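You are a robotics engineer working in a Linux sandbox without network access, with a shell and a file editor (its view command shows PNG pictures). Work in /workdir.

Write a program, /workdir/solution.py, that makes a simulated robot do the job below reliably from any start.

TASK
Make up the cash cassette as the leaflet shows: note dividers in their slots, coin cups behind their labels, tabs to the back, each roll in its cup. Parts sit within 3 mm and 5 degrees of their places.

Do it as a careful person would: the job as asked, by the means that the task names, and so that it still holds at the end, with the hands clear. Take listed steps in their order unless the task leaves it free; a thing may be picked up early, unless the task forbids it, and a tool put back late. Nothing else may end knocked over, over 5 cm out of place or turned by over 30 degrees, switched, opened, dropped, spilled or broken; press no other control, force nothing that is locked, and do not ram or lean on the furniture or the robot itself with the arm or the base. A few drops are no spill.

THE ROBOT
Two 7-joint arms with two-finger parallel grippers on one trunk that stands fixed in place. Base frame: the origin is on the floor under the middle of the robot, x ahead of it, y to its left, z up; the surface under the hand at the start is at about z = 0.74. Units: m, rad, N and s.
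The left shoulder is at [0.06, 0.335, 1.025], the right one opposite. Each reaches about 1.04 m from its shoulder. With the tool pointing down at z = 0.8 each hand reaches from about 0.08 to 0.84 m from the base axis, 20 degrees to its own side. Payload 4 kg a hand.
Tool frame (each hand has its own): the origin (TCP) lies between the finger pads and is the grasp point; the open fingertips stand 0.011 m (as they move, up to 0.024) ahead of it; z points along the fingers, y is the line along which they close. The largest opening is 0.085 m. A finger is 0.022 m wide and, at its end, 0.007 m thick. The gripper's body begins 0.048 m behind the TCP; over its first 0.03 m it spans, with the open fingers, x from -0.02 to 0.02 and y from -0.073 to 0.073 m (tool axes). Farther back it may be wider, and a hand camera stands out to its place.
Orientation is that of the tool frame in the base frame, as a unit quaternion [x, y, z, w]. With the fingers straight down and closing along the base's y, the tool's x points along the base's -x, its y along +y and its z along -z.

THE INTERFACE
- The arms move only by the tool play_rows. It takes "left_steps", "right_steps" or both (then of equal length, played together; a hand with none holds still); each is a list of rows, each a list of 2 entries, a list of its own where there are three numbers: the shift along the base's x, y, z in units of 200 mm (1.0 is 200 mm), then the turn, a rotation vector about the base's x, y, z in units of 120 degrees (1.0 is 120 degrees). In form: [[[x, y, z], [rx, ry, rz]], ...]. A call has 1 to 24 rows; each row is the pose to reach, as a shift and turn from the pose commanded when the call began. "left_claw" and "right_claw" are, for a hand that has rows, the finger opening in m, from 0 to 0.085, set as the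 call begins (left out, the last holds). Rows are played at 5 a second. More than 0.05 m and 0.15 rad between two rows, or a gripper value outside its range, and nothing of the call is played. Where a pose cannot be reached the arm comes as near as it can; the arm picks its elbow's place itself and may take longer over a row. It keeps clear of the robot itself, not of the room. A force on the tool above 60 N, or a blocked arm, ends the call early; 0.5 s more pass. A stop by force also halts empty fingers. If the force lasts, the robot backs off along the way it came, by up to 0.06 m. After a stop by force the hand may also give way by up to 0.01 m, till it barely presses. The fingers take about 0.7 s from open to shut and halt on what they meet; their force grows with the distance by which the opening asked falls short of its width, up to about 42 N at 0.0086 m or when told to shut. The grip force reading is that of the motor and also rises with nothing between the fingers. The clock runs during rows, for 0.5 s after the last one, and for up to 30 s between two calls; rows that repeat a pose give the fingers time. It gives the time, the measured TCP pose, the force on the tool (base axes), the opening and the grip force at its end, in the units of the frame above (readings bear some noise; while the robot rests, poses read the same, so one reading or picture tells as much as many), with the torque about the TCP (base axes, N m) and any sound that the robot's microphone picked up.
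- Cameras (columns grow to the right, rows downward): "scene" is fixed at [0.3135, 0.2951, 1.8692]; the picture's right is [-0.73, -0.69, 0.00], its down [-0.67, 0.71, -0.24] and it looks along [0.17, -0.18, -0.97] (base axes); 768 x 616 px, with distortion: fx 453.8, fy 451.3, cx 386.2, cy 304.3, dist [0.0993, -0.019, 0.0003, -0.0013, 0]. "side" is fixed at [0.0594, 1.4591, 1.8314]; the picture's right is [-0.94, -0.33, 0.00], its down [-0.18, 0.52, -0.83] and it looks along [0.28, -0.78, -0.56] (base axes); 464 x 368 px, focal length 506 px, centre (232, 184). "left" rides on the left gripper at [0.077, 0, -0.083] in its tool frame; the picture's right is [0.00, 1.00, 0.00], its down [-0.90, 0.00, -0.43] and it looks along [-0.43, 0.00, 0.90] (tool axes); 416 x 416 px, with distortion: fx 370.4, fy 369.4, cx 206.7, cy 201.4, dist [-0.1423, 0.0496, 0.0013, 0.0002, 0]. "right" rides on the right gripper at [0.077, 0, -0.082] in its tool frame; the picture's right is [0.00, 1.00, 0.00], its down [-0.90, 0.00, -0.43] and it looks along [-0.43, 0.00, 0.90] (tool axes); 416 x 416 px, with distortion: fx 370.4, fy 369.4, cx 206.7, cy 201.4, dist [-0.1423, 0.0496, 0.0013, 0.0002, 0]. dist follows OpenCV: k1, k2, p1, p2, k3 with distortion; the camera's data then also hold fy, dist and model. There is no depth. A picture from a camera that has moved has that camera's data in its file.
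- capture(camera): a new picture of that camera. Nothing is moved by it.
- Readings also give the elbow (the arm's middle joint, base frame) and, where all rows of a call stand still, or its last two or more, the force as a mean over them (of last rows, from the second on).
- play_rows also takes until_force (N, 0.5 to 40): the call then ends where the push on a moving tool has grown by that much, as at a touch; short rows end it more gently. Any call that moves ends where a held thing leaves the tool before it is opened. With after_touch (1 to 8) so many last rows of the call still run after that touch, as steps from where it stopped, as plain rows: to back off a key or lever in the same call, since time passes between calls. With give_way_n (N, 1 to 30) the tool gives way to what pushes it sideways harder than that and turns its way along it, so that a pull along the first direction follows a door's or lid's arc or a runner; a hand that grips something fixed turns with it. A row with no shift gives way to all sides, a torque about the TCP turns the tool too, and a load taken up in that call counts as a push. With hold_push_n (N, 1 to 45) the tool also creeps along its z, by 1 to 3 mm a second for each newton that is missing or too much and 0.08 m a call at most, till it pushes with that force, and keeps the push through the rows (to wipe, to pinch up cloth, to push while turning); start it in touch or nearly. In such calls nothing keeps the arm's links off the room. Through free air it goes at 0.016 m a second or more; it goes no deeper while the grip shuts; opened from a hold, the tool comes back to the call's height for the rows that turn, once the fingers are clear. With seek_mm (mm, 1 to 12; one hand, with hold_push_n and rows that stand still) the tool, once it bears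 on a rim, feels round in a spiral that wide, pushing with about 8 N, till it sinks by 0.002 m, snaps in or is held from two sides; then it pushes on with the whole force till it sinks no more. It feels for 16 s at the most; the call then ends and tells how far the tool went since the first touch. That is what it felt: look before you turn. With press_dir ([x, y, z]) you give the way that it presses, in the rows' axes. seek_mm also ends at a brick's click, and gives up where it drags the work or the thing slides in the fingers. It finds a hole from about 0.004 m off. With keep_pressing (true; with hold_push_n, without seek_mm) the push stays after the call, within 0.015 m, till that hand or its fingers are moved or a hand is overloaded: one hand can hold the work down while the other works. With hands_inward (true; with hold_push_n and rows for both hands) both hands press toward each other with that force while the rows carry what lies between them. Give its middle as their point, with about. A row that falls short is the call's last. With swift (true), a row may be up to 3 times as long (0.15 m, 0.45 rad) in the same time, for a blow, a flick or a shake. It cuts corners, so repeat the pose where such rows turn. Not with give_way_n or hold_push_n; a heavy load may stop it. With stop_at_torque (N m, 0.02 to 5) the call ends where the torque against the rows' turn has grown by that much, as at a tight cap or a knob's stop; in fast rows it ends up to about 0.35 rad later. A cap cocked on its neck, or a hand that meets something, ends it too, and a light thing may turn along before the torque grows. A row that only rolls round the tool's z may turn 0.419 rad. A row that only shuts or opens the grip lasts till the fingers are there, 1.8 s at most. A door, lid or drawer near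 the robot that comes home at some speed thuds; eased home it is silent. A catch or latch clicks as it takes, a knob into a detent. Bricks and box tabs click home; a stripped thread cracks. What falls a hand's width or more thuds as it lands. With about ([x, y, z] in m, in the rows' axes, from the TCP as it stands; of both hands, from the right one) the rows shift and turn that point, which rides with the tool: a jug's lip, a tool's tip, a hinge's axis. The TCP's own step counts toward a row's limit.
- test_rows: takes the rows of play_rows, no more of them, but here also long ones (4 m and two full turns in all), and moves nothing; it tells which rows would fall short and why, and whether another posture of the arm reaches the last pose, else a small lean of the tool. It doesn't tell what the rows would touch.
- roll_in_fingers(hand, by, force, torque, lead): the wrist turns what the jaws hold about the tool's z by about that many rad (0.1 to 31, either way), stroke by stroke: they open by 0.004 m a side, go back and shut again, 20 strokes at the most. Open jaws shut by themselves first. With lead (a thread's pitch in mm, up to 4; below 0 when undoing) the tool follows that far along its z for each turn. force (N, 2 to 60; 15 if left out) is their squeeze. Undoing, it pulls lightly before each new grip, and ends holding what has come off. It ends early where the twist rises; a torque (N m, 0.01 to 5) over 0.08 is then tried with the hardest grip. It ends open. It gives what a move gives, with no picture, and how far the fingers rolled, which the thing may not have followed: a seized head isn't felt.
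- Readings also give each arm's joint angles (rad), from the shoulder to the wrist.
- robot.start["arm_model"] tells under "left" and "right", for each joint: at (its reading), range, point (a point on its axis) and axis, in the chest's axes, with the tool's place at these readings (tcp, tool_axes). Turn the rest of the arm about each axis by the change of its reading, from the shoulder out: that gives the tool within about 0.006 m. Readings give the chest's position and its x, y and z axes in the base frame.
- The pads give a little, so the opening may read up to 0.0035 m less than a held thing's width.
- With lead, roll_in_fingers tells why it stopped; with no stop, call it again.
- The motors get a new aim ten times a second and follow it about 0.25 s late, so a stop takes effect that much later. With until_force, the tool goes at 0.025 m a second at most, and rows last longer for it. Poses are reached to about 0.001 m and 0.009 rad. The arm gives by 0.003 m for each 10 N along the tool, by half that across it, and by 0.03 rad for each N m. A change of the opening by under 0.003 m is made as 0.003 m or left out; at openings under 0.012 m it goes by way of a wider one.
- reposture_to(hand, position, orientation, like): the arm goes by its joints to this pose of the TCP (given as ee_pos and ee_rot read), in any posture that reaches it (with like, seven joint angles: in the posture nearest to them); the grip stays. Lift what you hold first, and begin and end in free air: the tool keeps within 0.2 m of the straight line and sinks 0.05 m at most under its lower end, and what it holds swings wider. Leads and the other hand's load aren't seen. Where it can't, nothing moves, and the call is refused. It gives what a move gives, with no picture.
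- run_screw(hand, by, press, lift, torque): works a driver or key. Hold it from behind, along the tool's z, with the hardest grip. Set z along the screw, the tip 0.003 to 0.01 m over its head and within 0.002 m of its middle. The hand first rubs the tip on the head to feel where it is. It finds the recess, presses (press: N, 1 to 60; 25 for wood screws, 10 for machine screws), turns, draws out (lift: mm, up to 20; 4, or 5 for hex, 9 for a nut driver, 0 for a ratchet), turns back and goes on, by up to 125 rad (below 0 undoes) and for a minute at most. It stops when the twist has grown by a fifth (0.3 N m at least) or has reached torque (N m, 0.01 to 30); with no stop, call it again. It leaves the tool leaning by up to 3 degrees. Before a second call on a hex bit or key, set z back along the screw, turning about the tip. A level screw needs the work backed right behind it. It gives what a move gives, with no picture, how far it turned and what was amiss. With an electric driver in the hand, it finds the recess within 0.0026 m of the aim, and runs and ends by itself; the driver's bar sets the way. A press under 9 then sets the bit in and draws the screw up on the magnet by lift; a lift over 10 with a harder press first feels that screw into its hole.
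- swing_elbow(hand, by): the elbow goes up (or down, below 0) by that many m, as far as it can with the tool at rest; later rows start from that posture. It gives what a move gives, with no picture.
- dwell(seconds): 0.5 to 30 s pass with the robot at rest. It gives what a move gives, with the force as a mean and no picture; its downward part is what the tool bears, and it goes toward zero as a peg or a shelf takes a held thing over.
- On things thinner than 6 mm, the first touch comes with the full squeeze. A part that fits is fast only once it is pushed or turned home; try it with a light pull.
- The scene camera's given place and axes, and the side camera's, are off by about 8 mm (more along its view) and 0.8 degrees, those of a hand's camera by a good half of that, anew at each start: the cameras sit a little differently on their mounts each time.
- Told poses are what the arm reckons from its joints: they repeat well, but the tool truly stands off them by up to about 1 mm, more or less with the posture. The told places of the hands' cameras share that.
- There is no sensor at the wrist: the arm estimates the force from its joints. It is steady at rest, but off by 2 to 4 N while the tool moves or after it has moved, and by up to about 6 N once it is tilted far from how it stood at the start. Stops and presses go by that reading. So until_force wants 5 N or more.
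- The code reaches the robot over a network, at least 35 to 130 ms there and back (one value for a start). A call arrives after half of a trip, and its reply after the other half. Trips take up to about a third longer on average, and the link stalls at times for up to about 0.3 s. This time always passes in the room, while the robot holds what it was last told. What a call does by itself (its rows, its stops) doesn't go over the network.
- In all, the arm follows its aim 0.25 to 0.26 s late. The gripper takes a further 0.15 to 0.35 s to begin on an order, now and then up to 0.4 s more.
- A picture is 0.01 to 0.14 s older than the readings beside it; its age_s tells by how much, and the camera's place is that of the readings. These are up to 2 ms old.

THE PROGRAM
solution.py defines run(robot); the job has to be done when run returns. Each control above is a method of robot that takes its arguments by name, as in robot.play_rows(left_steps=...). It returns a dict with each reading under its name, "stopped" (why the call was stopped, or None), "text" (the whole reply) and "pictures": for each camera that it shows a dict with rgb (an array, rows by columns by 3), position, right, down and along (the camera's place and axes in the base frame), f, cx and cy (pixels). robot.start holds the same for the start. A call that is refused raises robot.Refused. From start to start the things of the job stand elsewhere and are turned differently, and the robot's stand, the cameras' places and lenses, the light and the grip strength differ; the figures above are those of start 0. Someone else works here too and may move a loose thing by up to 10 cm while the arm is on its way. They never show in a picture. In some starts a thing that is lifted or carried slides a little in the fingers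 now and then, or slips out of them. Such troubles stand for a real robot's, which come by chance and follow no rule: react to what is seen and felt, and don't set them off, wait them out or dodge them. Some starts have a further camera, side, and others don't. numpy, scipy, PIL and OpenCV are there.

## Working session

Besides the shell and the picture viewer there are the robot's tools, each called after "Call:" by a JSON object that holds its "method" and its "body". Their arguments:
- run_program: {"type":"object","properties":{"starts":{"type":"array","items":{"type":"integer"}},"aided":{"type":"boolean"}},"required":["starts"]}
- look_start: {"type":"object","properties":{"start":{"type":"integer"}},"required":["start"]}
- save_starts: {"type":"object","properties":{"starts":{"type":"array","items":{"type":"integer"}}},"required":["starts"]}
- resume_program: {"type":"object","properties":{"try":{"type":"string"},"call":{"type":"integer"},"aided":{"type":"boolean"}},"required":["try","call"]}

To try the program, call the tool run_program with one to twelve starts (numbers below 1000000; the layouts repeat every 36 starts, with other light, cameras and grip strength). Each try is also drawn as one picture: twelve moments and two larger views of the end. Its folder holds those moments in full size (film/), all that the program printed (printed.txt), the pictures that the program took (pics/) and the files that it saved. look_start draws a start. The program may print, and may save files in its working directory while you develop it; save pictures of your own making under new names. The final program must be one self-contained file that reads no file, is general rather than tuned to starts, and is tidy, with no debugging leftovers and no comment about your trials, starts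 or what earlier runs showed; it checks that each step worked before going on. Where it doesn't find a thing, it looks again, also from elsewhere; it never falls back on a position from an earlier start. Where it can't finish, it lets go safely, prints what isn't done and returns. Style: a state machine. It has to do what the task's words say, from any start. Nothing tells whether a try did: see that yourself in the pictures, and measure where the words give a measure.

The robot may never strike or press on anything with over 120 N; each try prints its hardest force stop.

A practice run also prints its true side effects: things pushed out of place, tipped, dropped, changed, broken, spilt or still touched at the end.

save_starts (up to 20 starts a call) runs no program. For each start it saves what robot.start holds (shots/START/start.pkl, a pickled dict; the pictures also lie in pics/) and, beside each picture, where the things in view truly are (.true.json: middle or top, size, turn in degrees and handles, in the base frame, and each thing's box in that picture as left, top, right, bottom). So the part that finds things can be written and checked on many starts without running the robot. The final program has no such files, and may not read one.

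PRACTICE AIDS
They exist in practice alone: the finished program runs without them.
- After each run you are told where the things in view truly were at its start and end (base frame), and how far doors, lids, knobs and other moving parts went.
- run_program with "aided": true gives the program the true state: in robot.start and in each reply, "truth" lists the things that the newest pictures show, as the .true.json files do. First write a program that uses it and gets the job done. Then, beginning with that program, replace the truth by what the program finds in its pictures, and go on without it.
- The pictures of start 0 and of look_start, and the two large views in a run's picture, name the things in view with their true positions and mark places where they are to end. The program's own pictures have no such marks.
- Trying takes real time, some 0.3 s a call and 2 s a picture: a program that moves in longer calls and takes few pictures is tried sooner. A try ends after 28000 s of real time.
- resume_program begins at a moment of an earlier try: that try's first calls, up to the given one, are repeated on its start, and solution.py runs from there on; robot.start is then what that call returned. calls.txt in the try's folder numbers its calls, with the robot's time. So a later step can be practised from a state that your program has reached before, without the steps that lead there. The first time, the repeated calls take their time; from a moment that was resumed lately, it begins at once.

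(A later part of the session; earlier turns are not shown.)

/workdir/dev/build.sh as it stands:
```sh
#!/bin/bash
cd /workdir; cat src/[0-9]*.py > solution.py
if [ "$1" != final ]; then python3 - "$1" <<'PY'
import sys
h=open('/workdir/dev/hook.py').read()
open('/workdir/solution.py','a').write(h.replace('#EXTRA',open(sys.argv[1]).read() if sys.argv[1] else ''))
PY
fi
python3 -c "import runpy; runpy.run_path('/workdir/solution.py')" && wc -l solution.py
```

```bash
cd /workdir; cp -r src dev/src_020; dev/build.sh; cat src/80_job.py
```

```text
2358 solution.py


# ---------------------------------------------------------------- the state machine

class State(Enum):
    SET_UP = auto()
    CHOOSE = auto()
    FIND = auto()
    HUNT = auto()
    PLAN = auto()
    PULL_RACK = auto()
    DRAG = auto()
    GRASP = auto()
    CARRY = auto()
    HAND_OVER = auto()
    ALIGN = auto()
    LOWER = auto()
    SET_DOWN = auto()
    CHECK = auto()
    SEEK_CASSETTE = auto()
    RETURN_RACK = auto()
    INSPECT = auto()
    FINISH = auto()
    DONE = auto()


MOST_TRIES = 16
SIDESTEPS = np.array([0, 0, 0.7, -0.7, 1.4, -1.4]) * MM  # for each attempt at a seat
CASSETTE_SPOTS = [(0.58, 0.0), (0.5, 0.15), (0.5, -0.15), (0.66, 0.0)]
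CALIBRATION_VIEWS = [  # x and y of the spot on the cassette, distance, spin, pitch
    (-0.08, 0.06, 0.28, 70, 0), (-0.08, 0.06, 0.26, 0, 0), (-0.08, 0.06, 0.28, -100, 0),
    (-0.08, -0.06, 0.22, 0, 30), (0.04, 0.06, 0.26, 0, 30)]
SEARCH_SPOTS = {"left": [(0.0, 0.36), (0.12, 0.36), (-0.08, 0.5), (0.1, 0.55), (-0.08, 0.25), (0.0, 0.05)],
                "right": [(-0.04, -0.32), (0.17, -0.31), (-0.06, -0.47), (0.12, -0.48), (0.05, -0.22), (0.0, -0.05)]}


class Job:
    def __init__(self, robot):
        readings = dict(robot.start)
        self.robot = robot
        self.arms = {name: Arm(robot, name, readings) for name in ("left", "right")}
        self.arm = self.arms["right"]
        self.scene = self.thing = self.plan = self.shove = self.drag = None
        self.views = []               # in which the thing was last found
        self.grip = None              # the tool's pose in the frame of the thing that it holds
        self.blocked = self.inspections = self.pushes = 0

    def run(self):
        state = State.SET_UP
        while state is not State.DONE:
            state = getattr(self, "on_" + state.name.lower())()

    # ------------------------------------------------------------ moving and looking

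    def other(self, arm):
        return self.arms["left" if arm.name == "right" else "right"]

    def travel(self, arm, goal, height=CLEAR_HEIGHT, **options):
        """Go up, across and down, round the front of the leaflet."""
        start, end = at_least(arm.pose, height), at_least(goal, height)
        return arm.move(start, *(round_leaflet(arm, self.scene, start, end) if self.scene else []), end, goal, **options)

    def park(self, arm):
        if apart(arm.pose, arm.rest)[0] > 0.02:
            self.travel(arm, arm.rest)
        if arm.is_twisted():
            arm.straighten(arm.rest)

    def use(self, arm):
        self.park(self.other(arm))
        self.arm = arm

    def look_at(self, arm, target, distance, slant=(0, 5), spin=0):
        """A picture from about that far, the line of sight turned from plumb by so many degrees about x and y."""
        bulk = Bulk([self.scene.leaflet, (hand_boxes(WIDE), self.other(arm).pose)])
        options = [(abs(aside) / 15 + abs(ahead) / 25 + abs(more) / 60 + farther / 0.05,
                    arm.viewpoint(target, distance + farther, turn(*np.add(slant, (aside, -ahead)) * DEG)
                                  @ attitude((spin + more) * DEG, PLUMB)))
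                   for aside, ahead, more, farther in itertools.product(
                       (0, 10, -10), range(-20, 41, 10), (0, 30, -30), (0, 0.05, 0.12))]
        poses = [pose for _, pose in sorted(options, key=lambda option: option[0] + arm.strain(option[1]))]
        pose = next((pose for pose in poses if bulk.room(
            hand_boxes(WIDE), raised(pose, -0.03), UP * 0.09, enough=0.02) > 0.015), poses[0])
        if not near(arm.pose, pose, 0.01, 3 * DEG):
            self.travel(arm, pose, claw=WIDE)
        view = arm.look()
        view.cover(hand_boxes(self.other(arm).opening), self.other(arm).pose)
        return view

    def survey(self, thing, spot, distance=0.27):
        """Look at a spot from three sides, for the thing and whatever else lies there."""
        aside = spot[1] - self.scene.middle[1, 3]
        self.use(self.other(self.arm) if aside * self.arm.side < -0.12 else self.arm)
        self.views = [self.look_at(self.arm, np.r_[spot[:2], TABLE + 0.025], distance, slant)
                      for slant in ((-21, 12), (0, -20), (21, 12))]
        return self.scene.survey(self.views, thing)

    def search(self, arm, things, distance=0.43):
        """Look over the table from one spot after another until none of the things is missing."""
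        for x, y in SEARCH_SPOTS[arm.name]:
            if any(thing.missing for thing in things):
                self.use(arm)
                self.scene.update(self.look_at(arm, carry(self.scene.middle, (x, y, 0.02)), distance), things)

    def calibrate_camera(self, arm):
        """Find the cassette, and by views of it how the hand's camera sits; gives its pose and its labels."""
        for x, y in CASSETTE_SPOTS:
            self.travel(arm, arm.viewpoint(np.array([x, y, TABLE + 0.02]), 0.46, attitude(0, PLUMB)), claw=WIDE)
            views = [arm.look()]
            cassette = find_cassette(views[0])
            if cassette is None:
                continue
            cassette = on_table(cassette)
            for x, y, distance, spin, pitch in CALIBRATION_VIEWS:
                spot = carry(cassette, (x, y * arm.side, 0.02))
                self.travel(arm, arm.viewpoint(spot, distance, attitude(spin * DEG * arm.side, pitch * DEG)))
                views.append(arm.look())
            span = np.array([20 * MM, 20 * MM, 10 * MM, 0, 0, 1.5 * DEG])
            fits = [locate([view], CASSETTE, cassette, span, slack=FREE) for view in views]
            for _ in range(2):
                cassette = calibrate(views, [fit.pose for fit in fits])
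                fits = [refine([view], CASSETTE, cassette, FREE) for view in views]
            qualities = [refine(views, CASSETTE, cassette @ slip, SNUG / 10).quality for slip in [np.eye(4), *WHOLE_BAYS]]
            if qualities[0] > max(0.55, *qualities[1:]):
                arm.mount.white = white_of(views[0], cassette)
                return cassette, read_labels(views, cassette)
            arm.mount = Mount()
        return None, None

    def look_for_leaflet(self, arm):
        for sides, slant in (((0.1, -0.02), 45), ((0.2, 0.1), 35), ((-0.02, -0.14), 35)):
            if self.scene.find_leaflet([self.look_at(arm, carry(self.scene.middle, (0.34, y, 0.17)), 0.52, (0, -slant))
                                        for y in sides]):
                return

    def look_at_seat(self, aside=0):
        """A picture from the working hand, and one from the side; none where the cassette isn't in its place."""
        helper = self.other(self.arm)
        side = self.look_at(helper, np.r_[self.thing.seat[:2, 3], TABLE + 0.065], 0.31 + 0.07 * aside,
                            (-47 * helper.side, -15 * aside), 90 * helper.side)
        views = [self.arm.look(), side]
        return views if self.scene.follow_cassette(*views) else []

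    # ------------------------------------------------------------ holding

    def holds(self, plan=None):
        plan = plan or self.plan
        return max(plan.grasp.width - 5 * MM, 0.8 * MM) < plan.arm.opening < plan.grasp.width + 3 * MM

    def measure_grip(self, views, looseness=1):
        """See where the thing sits in the fingers; it slides mostly in the plane of the pads."""
        thing, across = self.thing, np.abs(self.grip[:3, 1]) > 0.7
        span = np.r_[10 * MM * ~across, 10 * DEG * across]
        play = np.r_[1.5 * MM * across, 0.8 * DEG * ~across] * looseness
        thing.pose = self.arm.pose @ inverse(self.grip)
        poses = [thing.pose @ turn(x=skew * DEG) for skew in (both_ways(0, 8, 16, 24) if self.plan.grasp.grope else [0])]
        others = self.scene.parts(thing)
        fit = thing.proven(views, thing.fit(views, poses, span, others, 3, play), others)
        if fit.quality < 0.7:
            far = thing.proven(views, thing.fit(views, poses, span * 2.5, others, 5, play), others)
            fit = far if far.quality > max(fit.quality + 0.05, 0.65) else fit
        if fit.quality > 0.5:
            thing.pose, self.grip = fit.pose, inverse(fit.pose) @ self.arm.pose
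        return fit.quality > 0.5

    def let_go(self, back=UP * 0.02):
        self.arm.set_fingers(self.plan.grasp.opening)
        clear = frame(back) @ self.arm.pose
        self.arm.move(clear, at_least(clear, CLEAR_HEIGHT + 0.02), pace=STEADY)

    # ------------------------------------------------------------ the states

    def on_set_up(self):
        for arm in self.arms.values():
            arm.straighten(arm.rest)
        for arm in self.arms.values():
            self.use(arm)
            cassette, bays = self.calibrate_camera(arm)
            if cassette is None:
                return State.FINISH
            if not self.scene:
                self.scene = Scene(cassette, bays)
                self.look_for_leaflet(arm)
            arm.offset = (self.scene.middle - cassette)[:3, 3]
            self.search(arm, [thing for thing in self.scene.things if thing.hand == arm.name])
        return State.CHOOSE

    def on_choose(self):
        """Take the things in the leaflet's order; one that can't be got at waits for the others of its kind."""
        last = self.thing
        if isinstance(last, Roll) and last.seated and last.centrings < 3 and np.linalg.norm(last.way_to_middle()) > 2.3 * MM:
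            last.centrings += 1
            self.drag = plan_drag([self.arms[last.hand]], last, last.way_to_middle(), self.scene.bulk(last))
            return State.DRAG if self.drag else State.CHOOSE
        undone = [thing for thing in self.scene.things if not thing.seated]
        if not undone or any(thing.tries >= MOST_TRIES for thing in undone):
            return State.RETURN_RACK
        self.thing = min((thing for thing in undone if type(thing) is type(undone[0])), key=lambda thing: thing.postponed)
        self.thing.tries += 1
        return State.HUNT if self.thing.stray else State.FIND

    def on_find(self):
        """Look for a thing that is expected to rest as it was laid out."""
        scene, thing, arm = self.scene, self.thing, self.arms[self.thing.hand]
        for distance in (0.43, 0.43, 0.33):
            self.search(arm, [thing], distance)
            if not thing.missing:
                self.use(arm)
                self.views = [self.look_at(arm, thing.middle(thing.pose), 0.24)]
                scene.update(self.views[0], [other for other in scene.things if not other.seated
                                             and (other.pose is None or apart(other.pose, thing.pose)[0] < 0.2)])
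            if not thing.missing:
                return State.PLAN
        return State.HUNT

    def on_hunt(self):
        """Look for a thing that may lie anyhow: where it was last seen, round there, then everywhere."""
        scene, thing = self.scene, self.thing
        scene.racked.pop(thing, None)
        thing.stray = True
        spots = [carry(scene.middle, (x, y, 0)) for x, y in itertools.product((-0.07, 0.07, 0.2), np.arange(-4, 5) * 0.15)]
        looks = [(spot, 0.3) for spot in spots]
        if thing.pose is not None:
            last = thing.middle(thing.pose)
            looks = [(last, 0.27), (last, 0.36)] + sorted(looks, key=lambda look: np.linalg.norm(look[0] - last))
        for spot, distance in looks:
            self.survey(thing, spot, distance)
            if not thing.missing and (distance > 0.27 or np.linalg.norm((thing.middle(thing.pose) - spot)[:2]) > 0.06):
                self.survey(thing, thing.middle(thing.pose))
            if not thing.missing:
                return State.CHOOSE if thing.seated else State.PLAN
        thing.tries += MOST_TRIES // 2
        return State.CHOOSE

    def on_plan(self):
        scene, thing, arms = self.scene, self.thing, [self.arm, self.other(self.arm)]
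        if not scene.is_barred(thing):
            planner = plan_unracking if thing in scene.racked else plan_move
            self.plan = None if thing.stray else planner(self.arm, thing, thing.pose, [*thing.grasps()], scene.bulk(thing))
            if not self.plan and thing in scene.racked:
                self.shove = plan_pull(self.arm, scene)
                if self.shove:
                    return State.PULL_RACK
            self.plan = self.plan or plan_recovery(arms, thing, scene)
            if self.plan:
                thing.pose = self.plan.pose
                return State.GRASP
            self.drag = None if thing in scene.racked else plan_freeing(arms, thing, scene)
            if self.drag:
                return State.DRAG
        thing.postponed += 1
        return State.CHOOSE

    def drive_rack(self, shove):
        start = shove.path[0]
        self.travel(self.arm, raised(start, HOVER), claw=shove.opening)
        if self.arm.feel(raised(start, 8 * MM)):
            self.arm.feel(start, pace=CREEP)
        short = self.arm.pose[2, 3] - start[2, 3]
        if short < 4 * MM:
            self.arm.feel(*(raised(tool, short) for tool in shove.path[1:]), force=15.0)
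        self.scene.move_rack(on_table(self.arm.pose @ inverse(shove.path[-1]) @ shove.end))
        back = self.arm.pose @ inverse(shove.path[1]) @ start
        self.arm.move(back, at_least(back, CLEAR_HEIGHT), pace=STEADY)
        self.scene.follow_rack(self.look_at(self.arm, self.scene.rack[:3, 3], 0.27))

    def on_pull_rack(self):
        self.drive_rack(self.shove)
        return State.CHOOSE

    def on_drag(self):
        thing, drag = self.thing, self.drag
        arm, tool = drag.arm, drag.tool
        self.use(arm)
        thing.drags.append(drag)
        if self.travel(arm, raised(tool, HOVER), CLEAR_HEIGHT + 0.06, claw=0.0) and arm.feel(raised(tool, 5 * MM)):
            free = arm.feel(raised(tool, -10 * MM if drag.bearing else -4 * MM), pace=CREEP)
            start = raised(arm.pose, -1.5 * MM) if drag.bearing else tool if free else raised(arm.pose, 0.5 * MM)
            arm.move(start, pace=CREEP)
            arm.feel(frame(drag.stroke + unit(drag.stroke) * MM) @ start, pace=CREEP, force=15.0 if drag.bearing else TOUCH)
            if not drag.bearing:
                arm.move(frame(-unit(drag.stroke) * 4 * MM) @ arm.pose, pace=CREEP)
        arm.move(raised(arm.pose, 5 * MM), at_least(arm.pose, CLEAR_HEIGHT + 0.02), pace=STEADY)
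        if thing.seated:
            arm.set_fingers(WIDE)
            return State.CHECK
        thing.stray = True
        return State.CHOOSE

    def look_again(self):
        """From just above the thing, correct its pose; False where it doesn't lie as it was thought to."""
        scene, thing, last = self.scene, self.thing, self.arm.look()
        shape, poses, others, span = thing.shape, thing.rivals(thing.pose), scene.parts(thing), FLAT * 0.3
        if thing.stray:
            poses, span = [thing.pose], FREE * thing.freedom * 0.15
        if thing in scene.racked:
            shape, poses, others = RACK, [scene.rack], scene.parts(RACK)
        fits = [locate([*self.views, last], shape, pose, span, others) for pose in poses]
        fit = max(fits, key=lambda fit: fit.quality)
        if refine([last], shape, fit.pose, SNUG / 2, others).quality < 0.45 - 0.04 * (thing.tries - 1):
            return False
        thing.pose = fit.pose @ inverse(poses[0]) @ thing.pose
        if thing.stray:
            scene.settle(thing)
        return fit is fits[0]

    def on_grasp(self):
        thing, plan = self.thing, self.plan
        arm, grasp = plan.arm, plan.grasp
        self.use(arm)
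        if not self.travel(arm, frame(plan.back) @ plan.tool, CLEAR_HEIGHT + 0.06 * thing.stray, claw=grasp.opening):
            thing.misgrasps.append(plan.tool)
            return State.CHOOSE
        if not self.look_again():
            return State.CHOOSE
        tool = thing.pose @ grasp.pose
        if arm.feel(frame(plan.back * 0.8) @ tool, tool) or apart(arm.pose, tool)[0] < grasp.spare:
            if grasp.grope:
                arm.feel(tool @ shift(z=grasp.grope), pace=CREEP)
            arm.set_fingers(0.0)
            if self.holds():
                self.grip, self.blocked = inverse(thing.pose) @ arm.pose, 0
                return State.CARRY
        self.let_go(plan.back)
        thing.misgrasps.append(tool)
        thing.stray = thing.stray or len(thing.misgrasps) > 1 + (thing in self.scene.racked)
        return State.CHOOSE

    def on_carry(self):
        arm, thing, relay = self.arm, self.thing, self.plan.relay
        route = plan_route(arm, self.scene, thing, self.grip, [[relay.pose]] if relay else thing.routes(thing.seat))
        if relay:
            route.append(relay.pose @ self.grip)
        self.scene.racked.pop(thing, None)
        if arm.feel(raised(arm.pose, 0.02), force=20.0) and arm.move(*route, pace=STEADY, swift=True) and self.holds():
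            return State.HAND_OVER if relay else State.ALIGN
        if self.holds():
            thing.misgrasps.append(self.plan.tool)
        return State.SET_DOWN

    def on_hand_over(self):
        giver, thing, relay = self.arm, self.thing, self.plan.relay
        taker, hover = relay.arm, shift(z=-HOVER)
        self.travel(taker, relay.tool @ hover @ hover, claw=relay.grasp.opening)
        for _ in range(5):
            views = [giver.look(), taker.look()]
            for view, arm in zip(views, (taker, giver)):
                view.cover(hand_boxes(arm.opening), arm.pose)
            if not (self.holds() and self.measure_grip(views, 3)):
                break
            tool = thing.pose @ relay.grasp.pose
            if near(taker.pose, tool @ hover, 6 * MM, 5 * DEG) and taker.feel(tool @ hover, tool):
                taker.set_fingers(0.0)
                if self.holds(relay):
                    self.let_go((thing.pose @ inverse(self.plan.pose))[:3, :3] @ self.plan.back * 1.5)
                    self.use(taker)
                    self.plan, self.grip = relay, relay.grasp.pose
                    return State.CARRY
                taker.set_fingers(relay.grasp.opening)
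            taker.move(tool @ hover, pace=STEADY)
        taker.move(taker.pose @ hover, pace=STEADY)
        self.use(giver)
        return State.SET_DOWN

    def way_in(self):
        """The tool's poses from above the seat down to where the thing is let go."""
        thing = self.thing
        height = release_height(self.scene.bulk(thing), grasping_boxes(self.plan.grasp), thing.seat @ self.grip, 0.1)
        height = np.clip(height, 0.5 * MM, thing.drop + 6 * MM)
        steps = thing.entry(self.blocked)
        return [thing.seat @ shift(y=SIDESTEPS[self.blocked]) @ step @ self.grip
                for step in (at_least(steps[0], height + 3 * MM), *steps[1:], shift(*steps[-1][:2, 3], height))]

    def on_align(self):
        arm = self.arm
        for look in range(4):
            views = self.look_at_seat(look // 2)
            if not self.holds():
                return State.SET_DOWN
            if not views:
                continue
            seen = self.measure_grip(views)
            mouth = self.way_in()[0]
            if np.linalg.norm((mouth - arm.pose)[:2, 3]) > 0.05:
                return State.CARRY
            there = near(arm.pose, mouth, 2 * MM, 2 * DEG)
            arm.feel(at_least(arm.pose, mouth[2, 3]), at_least(mouth, arm.pose[2, 3]), mouth)
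            if there and seen:
                break
        return State.LOWER if views else State.SEEK_CASSETTE

    def on_lower(self):
        arm, (mouth, *steps, last) = self.arm, self.way_in()
        if self.holds() and (not steps or (arm.feel(steps[0], pace=CREEP) and arm.move(*steps[1:], pace=CREEP))):
            arm.feel(last, pace=CREEP * 1.5)
        if not self.holds():
            return State.SET_DOWN
        if arm.pose[2, 3] < max(last[2, 3] + 3 * MM, (self.thing.seat @ self.grip)[2, 3] + 11 * MM):
            self.let_go()
            return State.CHECK
        self.blocked += 1
        if self.blocked == len(SIDESTEPS):
            return State.SET_DOWN
        arm.move(at_least(arm.pose, mouth[2, 3] + 8 * MM), pace=SLOW)
        return State.ALIGN

    def on_set_down(self):
        """The thing has slipped out, or can't be brought farther: then it is lowered till it rests."""
        arm, thing = self.arm, self.thing
        if self.holds():
            arm.feel(raised(arm.pose, TABLE - thing.foot(arm.pose @ inverse(self.grip))))
        thing.pose, thing.missing, thing.stray = arm.pose @ inverse(self.grip), True, True
        self.let_go()
        return State.CHOOSE

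    def on_check(self):
        thing = self.thing
        thing.pose, thing.stray, thing.seated = thing.seat, False, False
        views = self.look_at_seat() or self.look_at_seat(1)
        if not views:
            return State.SEEK_CASSETTE
        fit = thing.fit(views, thing.rivals(thing.seat), thing.play, self.scene.parts(thing), 1, SNUG / 2)
        fit = thing.proven(views, fit, self.scene.parts(thing))
        if fit.quality > 0.75 and thing.tint(views, fit.pose) > thing.coloured / 2:
            thing.pose = fit.pose
            thing.seated = thing.is_home()
        return State.CHOOSE if thing.seated else State.HUNT

    def on_seek_cassette(self):
        """With the working hand aside, look at the whole cassette; if it hasn't moved, it only showed badly."""
        scene, arm = self.scene, self.arm
        aside = shift(y=scene.cassette[1, 3] + 0.33 * arm.side - arm.pose[1, 3])
        self.travel(arm, aside @ at_least(arm.pose, CLEAR_HEIGHT + 0.05), CLEAR_HEIGHT + 0.05, pace=STEADY)
        if not scene.seek_cassette([self.look_at(self.other(arm), carry(scene.cassette, (0, y, 0.02)), 0.46)
                                    for y in both_ways(0.06)]):
            scene.plain -= 0.1
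        self.use(arm)
        self.thing.pose = arm.pose @ inverse(self.grip) if self.holds() else self.thing.seat
        return State.CARRY if self.holds() else State.HUNT

    def on_return_rack(self):
        scene = self.scene
        if scene.rack is None or self.pushes == 3 or rack_astray(scene, scene.rack) < 0.5:
            return State.INSPECT
        self.pushes += 1
        self.use(self.arms["right"])
        scene.follow_rack(self.look_at(self.arm, scene.rack[:3, 3], 0.27))
        shove = plan_push(self.arm, scene)
        if shove:
            self.drive_rack(shove)
        return State.RETURN_RACK

    def on_inspect(self):
        """Look once more at all that has been seated."""
        self.inspections += 1
        seated = unseen = [thing for thing in self.scene.things if thing.seated]
        while unseen:
            group = [thing.seat[:3, 3] for thing in unseen if apart(thing.seat, unseen[0].seat)[0] < 0.135]
            seen = self.survey(unseen[0], np.mean(group, 0), 0.29)
            unseen = [thing for thing in unseen if thing not in seen]
        return State.FINISH if self.inspections == 3 or all(thing.seated for thing in seated) else State.CHOOSE

    def on_finish(self):
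        for arm in (self.arm, self.other(self.arm)):
            self.park(arm)
        undone = [thing.name for thing in self.scene.things if not thing.seated] if self.scene else ["everything"]
        print("Not done: " + ", ".join(undone) if undone else "The cassette is made up.")
        return State.DONE


def run(robot):
    Job(robot).run()
```

```bash
cd /workdir; cat src/60_scene.py
```

```text
# ---------------------------------------------------------------- what is known of the table

TABLE_TOP = np.array([box(-2000, 2000, -2000, 2000, -100, 0)])
WORKPLACE = np.array([box(-200, 400, -800, 800, -100, 300)])
MAT_CELL = np.array([box(-55, 55, -26, 26, 0, 10), box(-24, 24, -10.3, 10.3, 10, 13)])
ON_MAT = 9.7 * MM
SNUG = np.array([2 * MM, 2 * MM, 1.5 * MM, 0.4 * DEG, 0.4 * DEG, 0.4 * DEG])
NUDGE = np.array([5 * MM, 5 * MM, 0, 0, 0, 1.5 * DEG])
WHOLE_BAYS = [shift(y=bays * 44 * MM) for bays in both_ways(1, 2, 3, 4)]  # so shifted, it looks much the same


def on_table(pose):
    return shift(*pose[:2, 3], TABLE) @ turn(z=heading(pose))


def loaded_rack(slots):
    return Solid([*RACK.boxes, *(carry(slot, DIVIDER.boxes[0]) for slot in slots)])


class Scene:
    def __init__(self, cassette, bays):
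        self.cassette = self.middle = cassette
        dividers = [Divider(name, cassette @ shift(SLOT_MIDDLE * MM, y * MM, (FLOOR + 24) * MM))
                    for name, y in zip(("right", "middle", "left"), SLOT_SIDES[::-1])]
        cups = [Cup(coin, cassette @ shift(BAY_MIDDLE * MM, BAY_SIDES[bay] * MM, FLOOR * MM))
                for coin, bay in enumerate(bays)]
        self.things = dividers + cups + [Roll(coin, cup) for coin, cup in enumerate(cups)]
        self.racked = dict(zip(dividers, RACK_SLOTS))
        self.rack = self.rack_home = None
        self.mat = []
        self.plain = 0.5  # the share of the cassette's edges that has to agree with a picture
        self.leaflet = LEAFLET * (2, 1.5, 1), self._leaflet_at(0.17, 0, 0)  # till it is found, all the room it may take

    def _leaflet_at(self, ahead, aside, angle):
        return self.middle @ shift(ahead, aside) @ turn(z=angle) @ turn(y=LEAFLET_LEAN)

    def find_leaflet(self, views):
        """Find it by its pattern of dark drawings; True where that is clear."""
        pattern = np.vstack([DRAWINGS, PAPER])
        is_paper = np.arange(len(pattern)) >= len(DRAWINGS)

        def mismatch(place, coarse=False):
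            points, total = carry(self._leaflet_at(*place), pattern), 0
            for view in views:
                pixels = view.project(points)
                seen = ((pixels > 0) & (pixels < view.size)).all(1) if coarse else view.shows(points)
                if seen.mean() > 0.4:
                    total -= np.corrcoef(view.colours(pixels[seen]).min(1), is_paper[seen])[0, 1]
            return np.nan_to_num(total) / len(views)

        places = itertools.product(np.arange(0.17, 0.36, 0.015), np.arange(-0.24, 0.25, 0.015), np.arange(-30, 31, 6) * DEG)
        rough = min(places, key=lambda place: mismatch(place, True))
        best = minimize(mismatch, rough, method="Nelder-Mead",
                        options={"initial_simplex": rough + np.eye(4, 3) * (0.01, 0.01, 3 * DEG)})
        if best.fun < -0.85:
            self.leaflet = LEAFLET, self._leaflet_at(*best.x)
        return best.fun < -0.85

    def parts(self, *without):
        """The shapes that may hide something, with their poses."""
        parts = [(thing.shape, thing.pose) for thing in self.things
                 if thing.pose is not None and not (thing.stray and thing.missing) and thing not in without]
        if self.rack is not None and RACK not in without:
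            parts.append((RACK, self.rack))
        return parts if CASSETTE in without else parts + [(CASSETTE, self.cassette)]

    def bulk(self, *without, leaflet=True):
        """All that a hand has to keep clear of."""
        return Bulk([(shape.boxes, pose) for shape, pose in self.parts(*without)]
                    + [(MAT_CELL, pose) for pose in self.mat]
                    + [(TABLE_TOP, self.middle)] + [self.leaflet] * leaflet)

    def _sight_cassette(self, views, span=NUDGE):
        return locate(views, CASSETTE, on_table(self.cassette), span, self.parts(CASSETTE), SNUG, 2)

    def move_cassette(self, pose):
        change, self.cassette = pose @ inverse(self.cassette), pose
        for thing in self.things:
            thing.seat = change @ thing.seat
            if thing.seated:
                thing.pose = change @ thing.pose

    def seek_cassette(self, views):
        """Find it, with all that sits in it, wherever it is in views of the whole; True where it has been moved."""
        known, fits = self.cassette, []
        for pose in [known, *(fit.pose for view in views for fit in cassette_sightings(view))]:
            self.move_cassette(pose)
            fits.append(self._sight_cassette(views))
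        best = max(fits, key=lambda fit: fit.quality * (fit.share > 0.15))
        moved = best.quality > max(fits[0].quality + 0.15, 0.55)
        self.move_cassette(best.pose if moved else known)
        return moved

    def follow_cassette(self, close, wide):
        """Find the cassette in a wide view, then more exactly in a close one; the wide one is shifted to agree."""
        usual = np.median(wide.mount.offsets[-7:], 0)
        wide.told = frame(usual) @ wide.told
        rough = self._sight_cassette([wide])
        if rough.quality < self.plain:
            return False
        self.move_cassette(rough.pose)
        fine = self._sight_cassette([close], NUDGE / 2)
        if fine.quality > 0.5 and near(fine.pose, rough.pose, 4 * MM, 1.2 * DEG):
            self.move_cassette(fine.pose)
            wide.told = fine.pose @ inverse(rough.pose) @ wide.told
            wide.mount.offsets.append(usual + (fine.pose - rough.pose)[:3, 3])
        return True

    def update(self, view, things):
        """Follow those of the things that should show in the view, and look for the missing ones."""
        if any(thing in self.racked for thing in things):
            self.follow_rack(view)
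        things = [thing for thing in things if thing not in self.racked and not thing.stray]
        for thing in things:
            if thing.pose is not None and view.shows(carry(thing.pose, thing.shape.core)).all():
                fit = thing.fit([view], thing.rivals(thing.pose), FLAT * 0.6, self.parts(thing))
                thing.missing = fit.quality < thing.sure - 0.08 or thing.tint([view], fit.pose) < 0.25
                if not thing.missing:
                    thing.pose = fit.pose
        sightings = [(merit, thing, pose) for thing in things if thing.missing
                     for merit, pose in self._sightings(view, thing)]
        for _, thing, pose in sorted(sightings, key=lambda sighting: -sighting[0]):
            if thing.missing and self._is_vacant(thing, pose):
                if isinstance(thing, Roll) and thing.pose is None:
                    self.mat.append(on_table(pose))
                thing.pose, thing.missing = pose, False

    def _sightings(self, view, thing):
        stance = raised(thing.stance, TABLE + ON_MAT * isinstance(thing, Roll) - thing.foot(thing.stance))
        known = [(other.shape, other.pose) for other in self.things if not other.missing]
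        for pose in candidates(view, thing.shape, thing.colour, stance, 5, thing.turns, known):
            fit = thing.fit([view], thing.rivals(pose), FLAT * 0.7, known)
            tint = thing.tint([view], fit.pose)
            if fit.quality > thing.sure and fit.share > 0.7 and tint > 0.3 and thing.is_laid_out(view, fit.pose):
                yield fit.quality * (0.5 + tint), fit.pose

    def survey(self, views, wanted):
        """From views of one spot, see how the wanted thing and all others there lie; gives those things."""
        fit = self._sight_cassette(views)
        if fit.quality > 0.6 and fit.share > 0.2:
            self.move_cassette(fit.pose)
        if self.rack is not None:
            fit = self._sight_rack(views, self.rack)
            if fit.quality > 0.6 and fit.share > 0.4:
                self.move_rack(fit.pose)
        things = [wanted] + [thing for thing in self.things if thing is not wanted and thing not in self.racked
                             and thing.pose is not None and thing.is_in_view(views)]
        for thing in things:
            self._examine(views, thing)
        return things

    def _examine(self, views, thing):
        fit = self._follow(views, thing)
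        if fit.quality < (0.9 if thing.stray else thing.sure):
            fit = max([fit, *self._discover(views, thing)], key=lambda fit: fit.quality)
        thing.missing = fit.quality < (0.7 if thing.missing else 0.5)
        upset = (thing.missing or thing.stray or thing.seated
                 or not any(near(twin, thing.pose, 3 * MM, 4 * DEG) for twin in thing.twins(fit.pose)))
        if upset and not thing.missing:
            thing.pose = thing.twins(fit.pose)[0]
        thing.seated = thing.is_home()
        thing.stray = upset and not thing.seated
        if thing.stray and not thing.missing:
            self.settle(thing)

    def settle(self, thing):
        """What seems to lie nearly flat on the table or the cassette's floor does so; nothing sinks into them."""
        floors = Bulk([(TABLE_TOP, self.middle), (CASSETTE_FLOOR[None], self.cassette)])
        upward = max((*thing.pose[:3, :3].T, *-thing.pose[:3, :3].T), key=UP.dot)
        middle = frame(thing.middle(thing.pose))
        level = middle @ turn(*np.cross(upward, UP)) @ inverse(middle) @ thing.pose
        if upward[2] > np.cos(8 * DEG) and floors.room(thing.shape.boxes, level) < 3.2 * MM:
            thing.pose = level
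        thing.pose = raised(thing.pose, -floors.room(thing.shape.boxes, thing.pose, enough=0.0))

    def _follow(self, views, thing):
        if thing.pose is None:
            return Fit(None)
        fit = self._polish(views, thing, (thing.variants if thing.stray else thing.rivals)(thing.pose))
        return fit if self._is_likely(views, thing, fit, 0.4) else Fit(None)

    def _polish(self, views, thing, poses):
        return thing.proven(views, thing.fit(views, poses, FREE * 0.3, self.parts(thing), 3), self.parts(thing))

    def _discover(self, views, thing):
        others = self.parts(thing)
        guesses = ranked_guesses(views, thing.shape, thing.colour, thing.guesses(views), thing.coloured * 4 / 3)
        poses = (pose for pose in guesses if self._is_vacant(thing, pose))
        seats = [other.seat for other in self.things if type(other) is type(thing) and not other.seated]
        fits = [thing.fit(views, [pose], FREE * 0.4, others) for pose in distinct(poses, 30, 8 * MM, 14 * DEG)]
        fits += [thing.fit(views, [seat], thing.play, others, 1, SNUG / 2) for seat in seats]
        fits = sorted((fit for fit in fits if self._is_likely(views, thing, fit)), key=lambda fit: -fit.quality)
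        fits = [self._polish(views, thing, [pose]) for fit in fits[:3] for pose in thing.variants(fit.pose)]
        return [fit for fit in fits if fit.quality > 0.7 and self._is_likely(views, thing, fit)
                and thing.has_own_print(views, fit.pose, others)]

    def _is_likely(self, views, thing, fit, strictness=1.0):
        """Whether enough of it shows, in its colour, resting on something, and where nothing else is."""
        fixed = Bulk([(CASSETTE.boxes, self.cassette), (TABLE_TOP, self.middle), self.leaflet])
        return (fit.share > 0.45 * strictness and thing.tint(views, fit.pose) > thing.coloured * strictness
                and self.bulk(thing, leaflet=False).room(thing.shape.boxes, fit.pose) < 7 * MM
                and fixed.room(thing.shape.boxes, fit.pose) > -7 * MM and self._is_vacant(thing, fit.pose))

    def is_barred(self, thing):
        """Whether a stray thing lies over its seat."""
        return any(Bulk([(other.shape.boxes, other.pose)]).room(thing.shape.boxes, thing.seat, UP * 0.1) < MM
                   for other in self.things if other.stray and not other.missing and other is not thing)

    def is_on_table(self, pose, margin=0.0):
        return inside([carry(inverse(self.middle), pose[:3, 3])], WORKPLACE, -margin)[0]

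    def _is_vacant(self, thing, pose):
        """Whether the place is on the table and not taken; a roll may lie in a cup."""
        return self.is_on_table(pose) and not any(
            inside(carry(inverse(other.pose) @ pose, thing.shape.core), other.shape.body[None], MM).mean() > 0.35
            for other in self.things
            if not other.missing and other is not thing and {type(thing), type(other)} != {Cup, Roll})

    def move_rack(self, pose):
        self.rack = pose
        self.rack_home = pose if self.rack_home is None else self.rack_home
        for divider, slot in self.racked.items():
            divider.pose = pose @ slot

    def _sight_rack(self, views, pose):
        """The rack with its dividers; as those may lean or glare, its own edges count for half."""
        others, slots = self.parts(RACK, *self.racked), self.racked.values()
        fit = locate(views, loaded_rack(slots), pose, FLAT, others)
        bare = refine(views, RACK, fit.pose, SNUG / 2, others + [(DIVIDER, fit.pose @ slot) for slot in slots])
        return replace(fit, quality=(fit.quality + bare.quality) / 2)

    def follow_rack(self, view):
        """Find the rack where it was, or else anywhere in the view."""
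        fits = [] if self.rack is None else [self._sight_rack([view], self.rack)]
        if not fits or fits[0].quality < 0.72:
            fits += [self._sight_rack([view], pose) for pose in candidates(
                view, loaded_rack(self.racked.values()), DARK, shift(z=TABLE) @ HALF_TURN, 5, 18,
                self.parts(RACK, *self.racked))]
        fits = [fit for fit in fits if fit.share > 0.7 and fit.quality > 0.6]
        for divider in self.racked:
            divider.missing = not fits
        if fits:
            self.move_rack(max(fits, key=lambda fit: fit.quality).pose)


def cassette_sightings(view):
    span = np.array([15 * MM, 15 * MM, 15 * MM, 0, 0, 6 * DEG])
    fits = [locate([view], CASSETTE, pose, span, slack=FREE)
            for pose in candidates(view, CASSETTE, DARK, shift(z=TABLE), 3, 36, tile=140)]
    if fits:
        best = max(fits, key=lambda fit: fit.quality)
        fits += [locate([view], CASSETTE, best.pose @ slip, span / 2, slack=FREE) for slip in WHOLE_BAYS]
    return fits


def find_cassette(view):
    fits = [fit for fit in cassette_sightings(view) if fit.quality > 0.55 and fit.share > 0.4]
    return max(fits, key=lambda fit: fit.quality).pose if fits else None


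def white_of(view, cassette):
    """The colour of white: its cast from the cassette's grey floor, its brightness from the table."""
    floor = carry(cassette, lattice(box(0, 100, -160, 160, FLOOR, FLOOR), (9, 15, 1)))
    grey = np.median(view.colours(view.project(floor)), 0)
    return (grey * np.percentile((view.rgb / grey).max(2), 90)).astype(np.float32)


def read_labels(views, cassette):
    """For each coin its bay. The labels have the cups' colours; of the two pale ones, 1 ct has dark print."""
    costs = []
    for label in LABELS:
        points = carry(cassette, lattice(label, (9, 21, 1)))
        paper = np.abs(np.arange(len(points)) % 21 - 10) > 8
        view = max(views, key=lambda view: view.shows(points).mean() - apart(view.pose, cassette)[0] / 10)
        rgb = view.colours(view.project(points)) / view.mount.white
        hue, saturation, _ = cv2.cvtColor(rgb.mean(0)[None, None], cv2.COLOR_RGB2HSV)[0, 0]
        ink = rgb.mean(1).reshape(9, 21)[2:7, 4:17].mean() / rgb[paper].mean() - 1
        costs.append([saturation * 5 + ink, saturation * 5 - ink]
                     + [abs(wrap(hue - np.mean(hues), 360)) / 30 * min(saturation * 5, 1) for hues in HUES])
    return linear_sum_assignment(np.transpose(costs))[1]
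```

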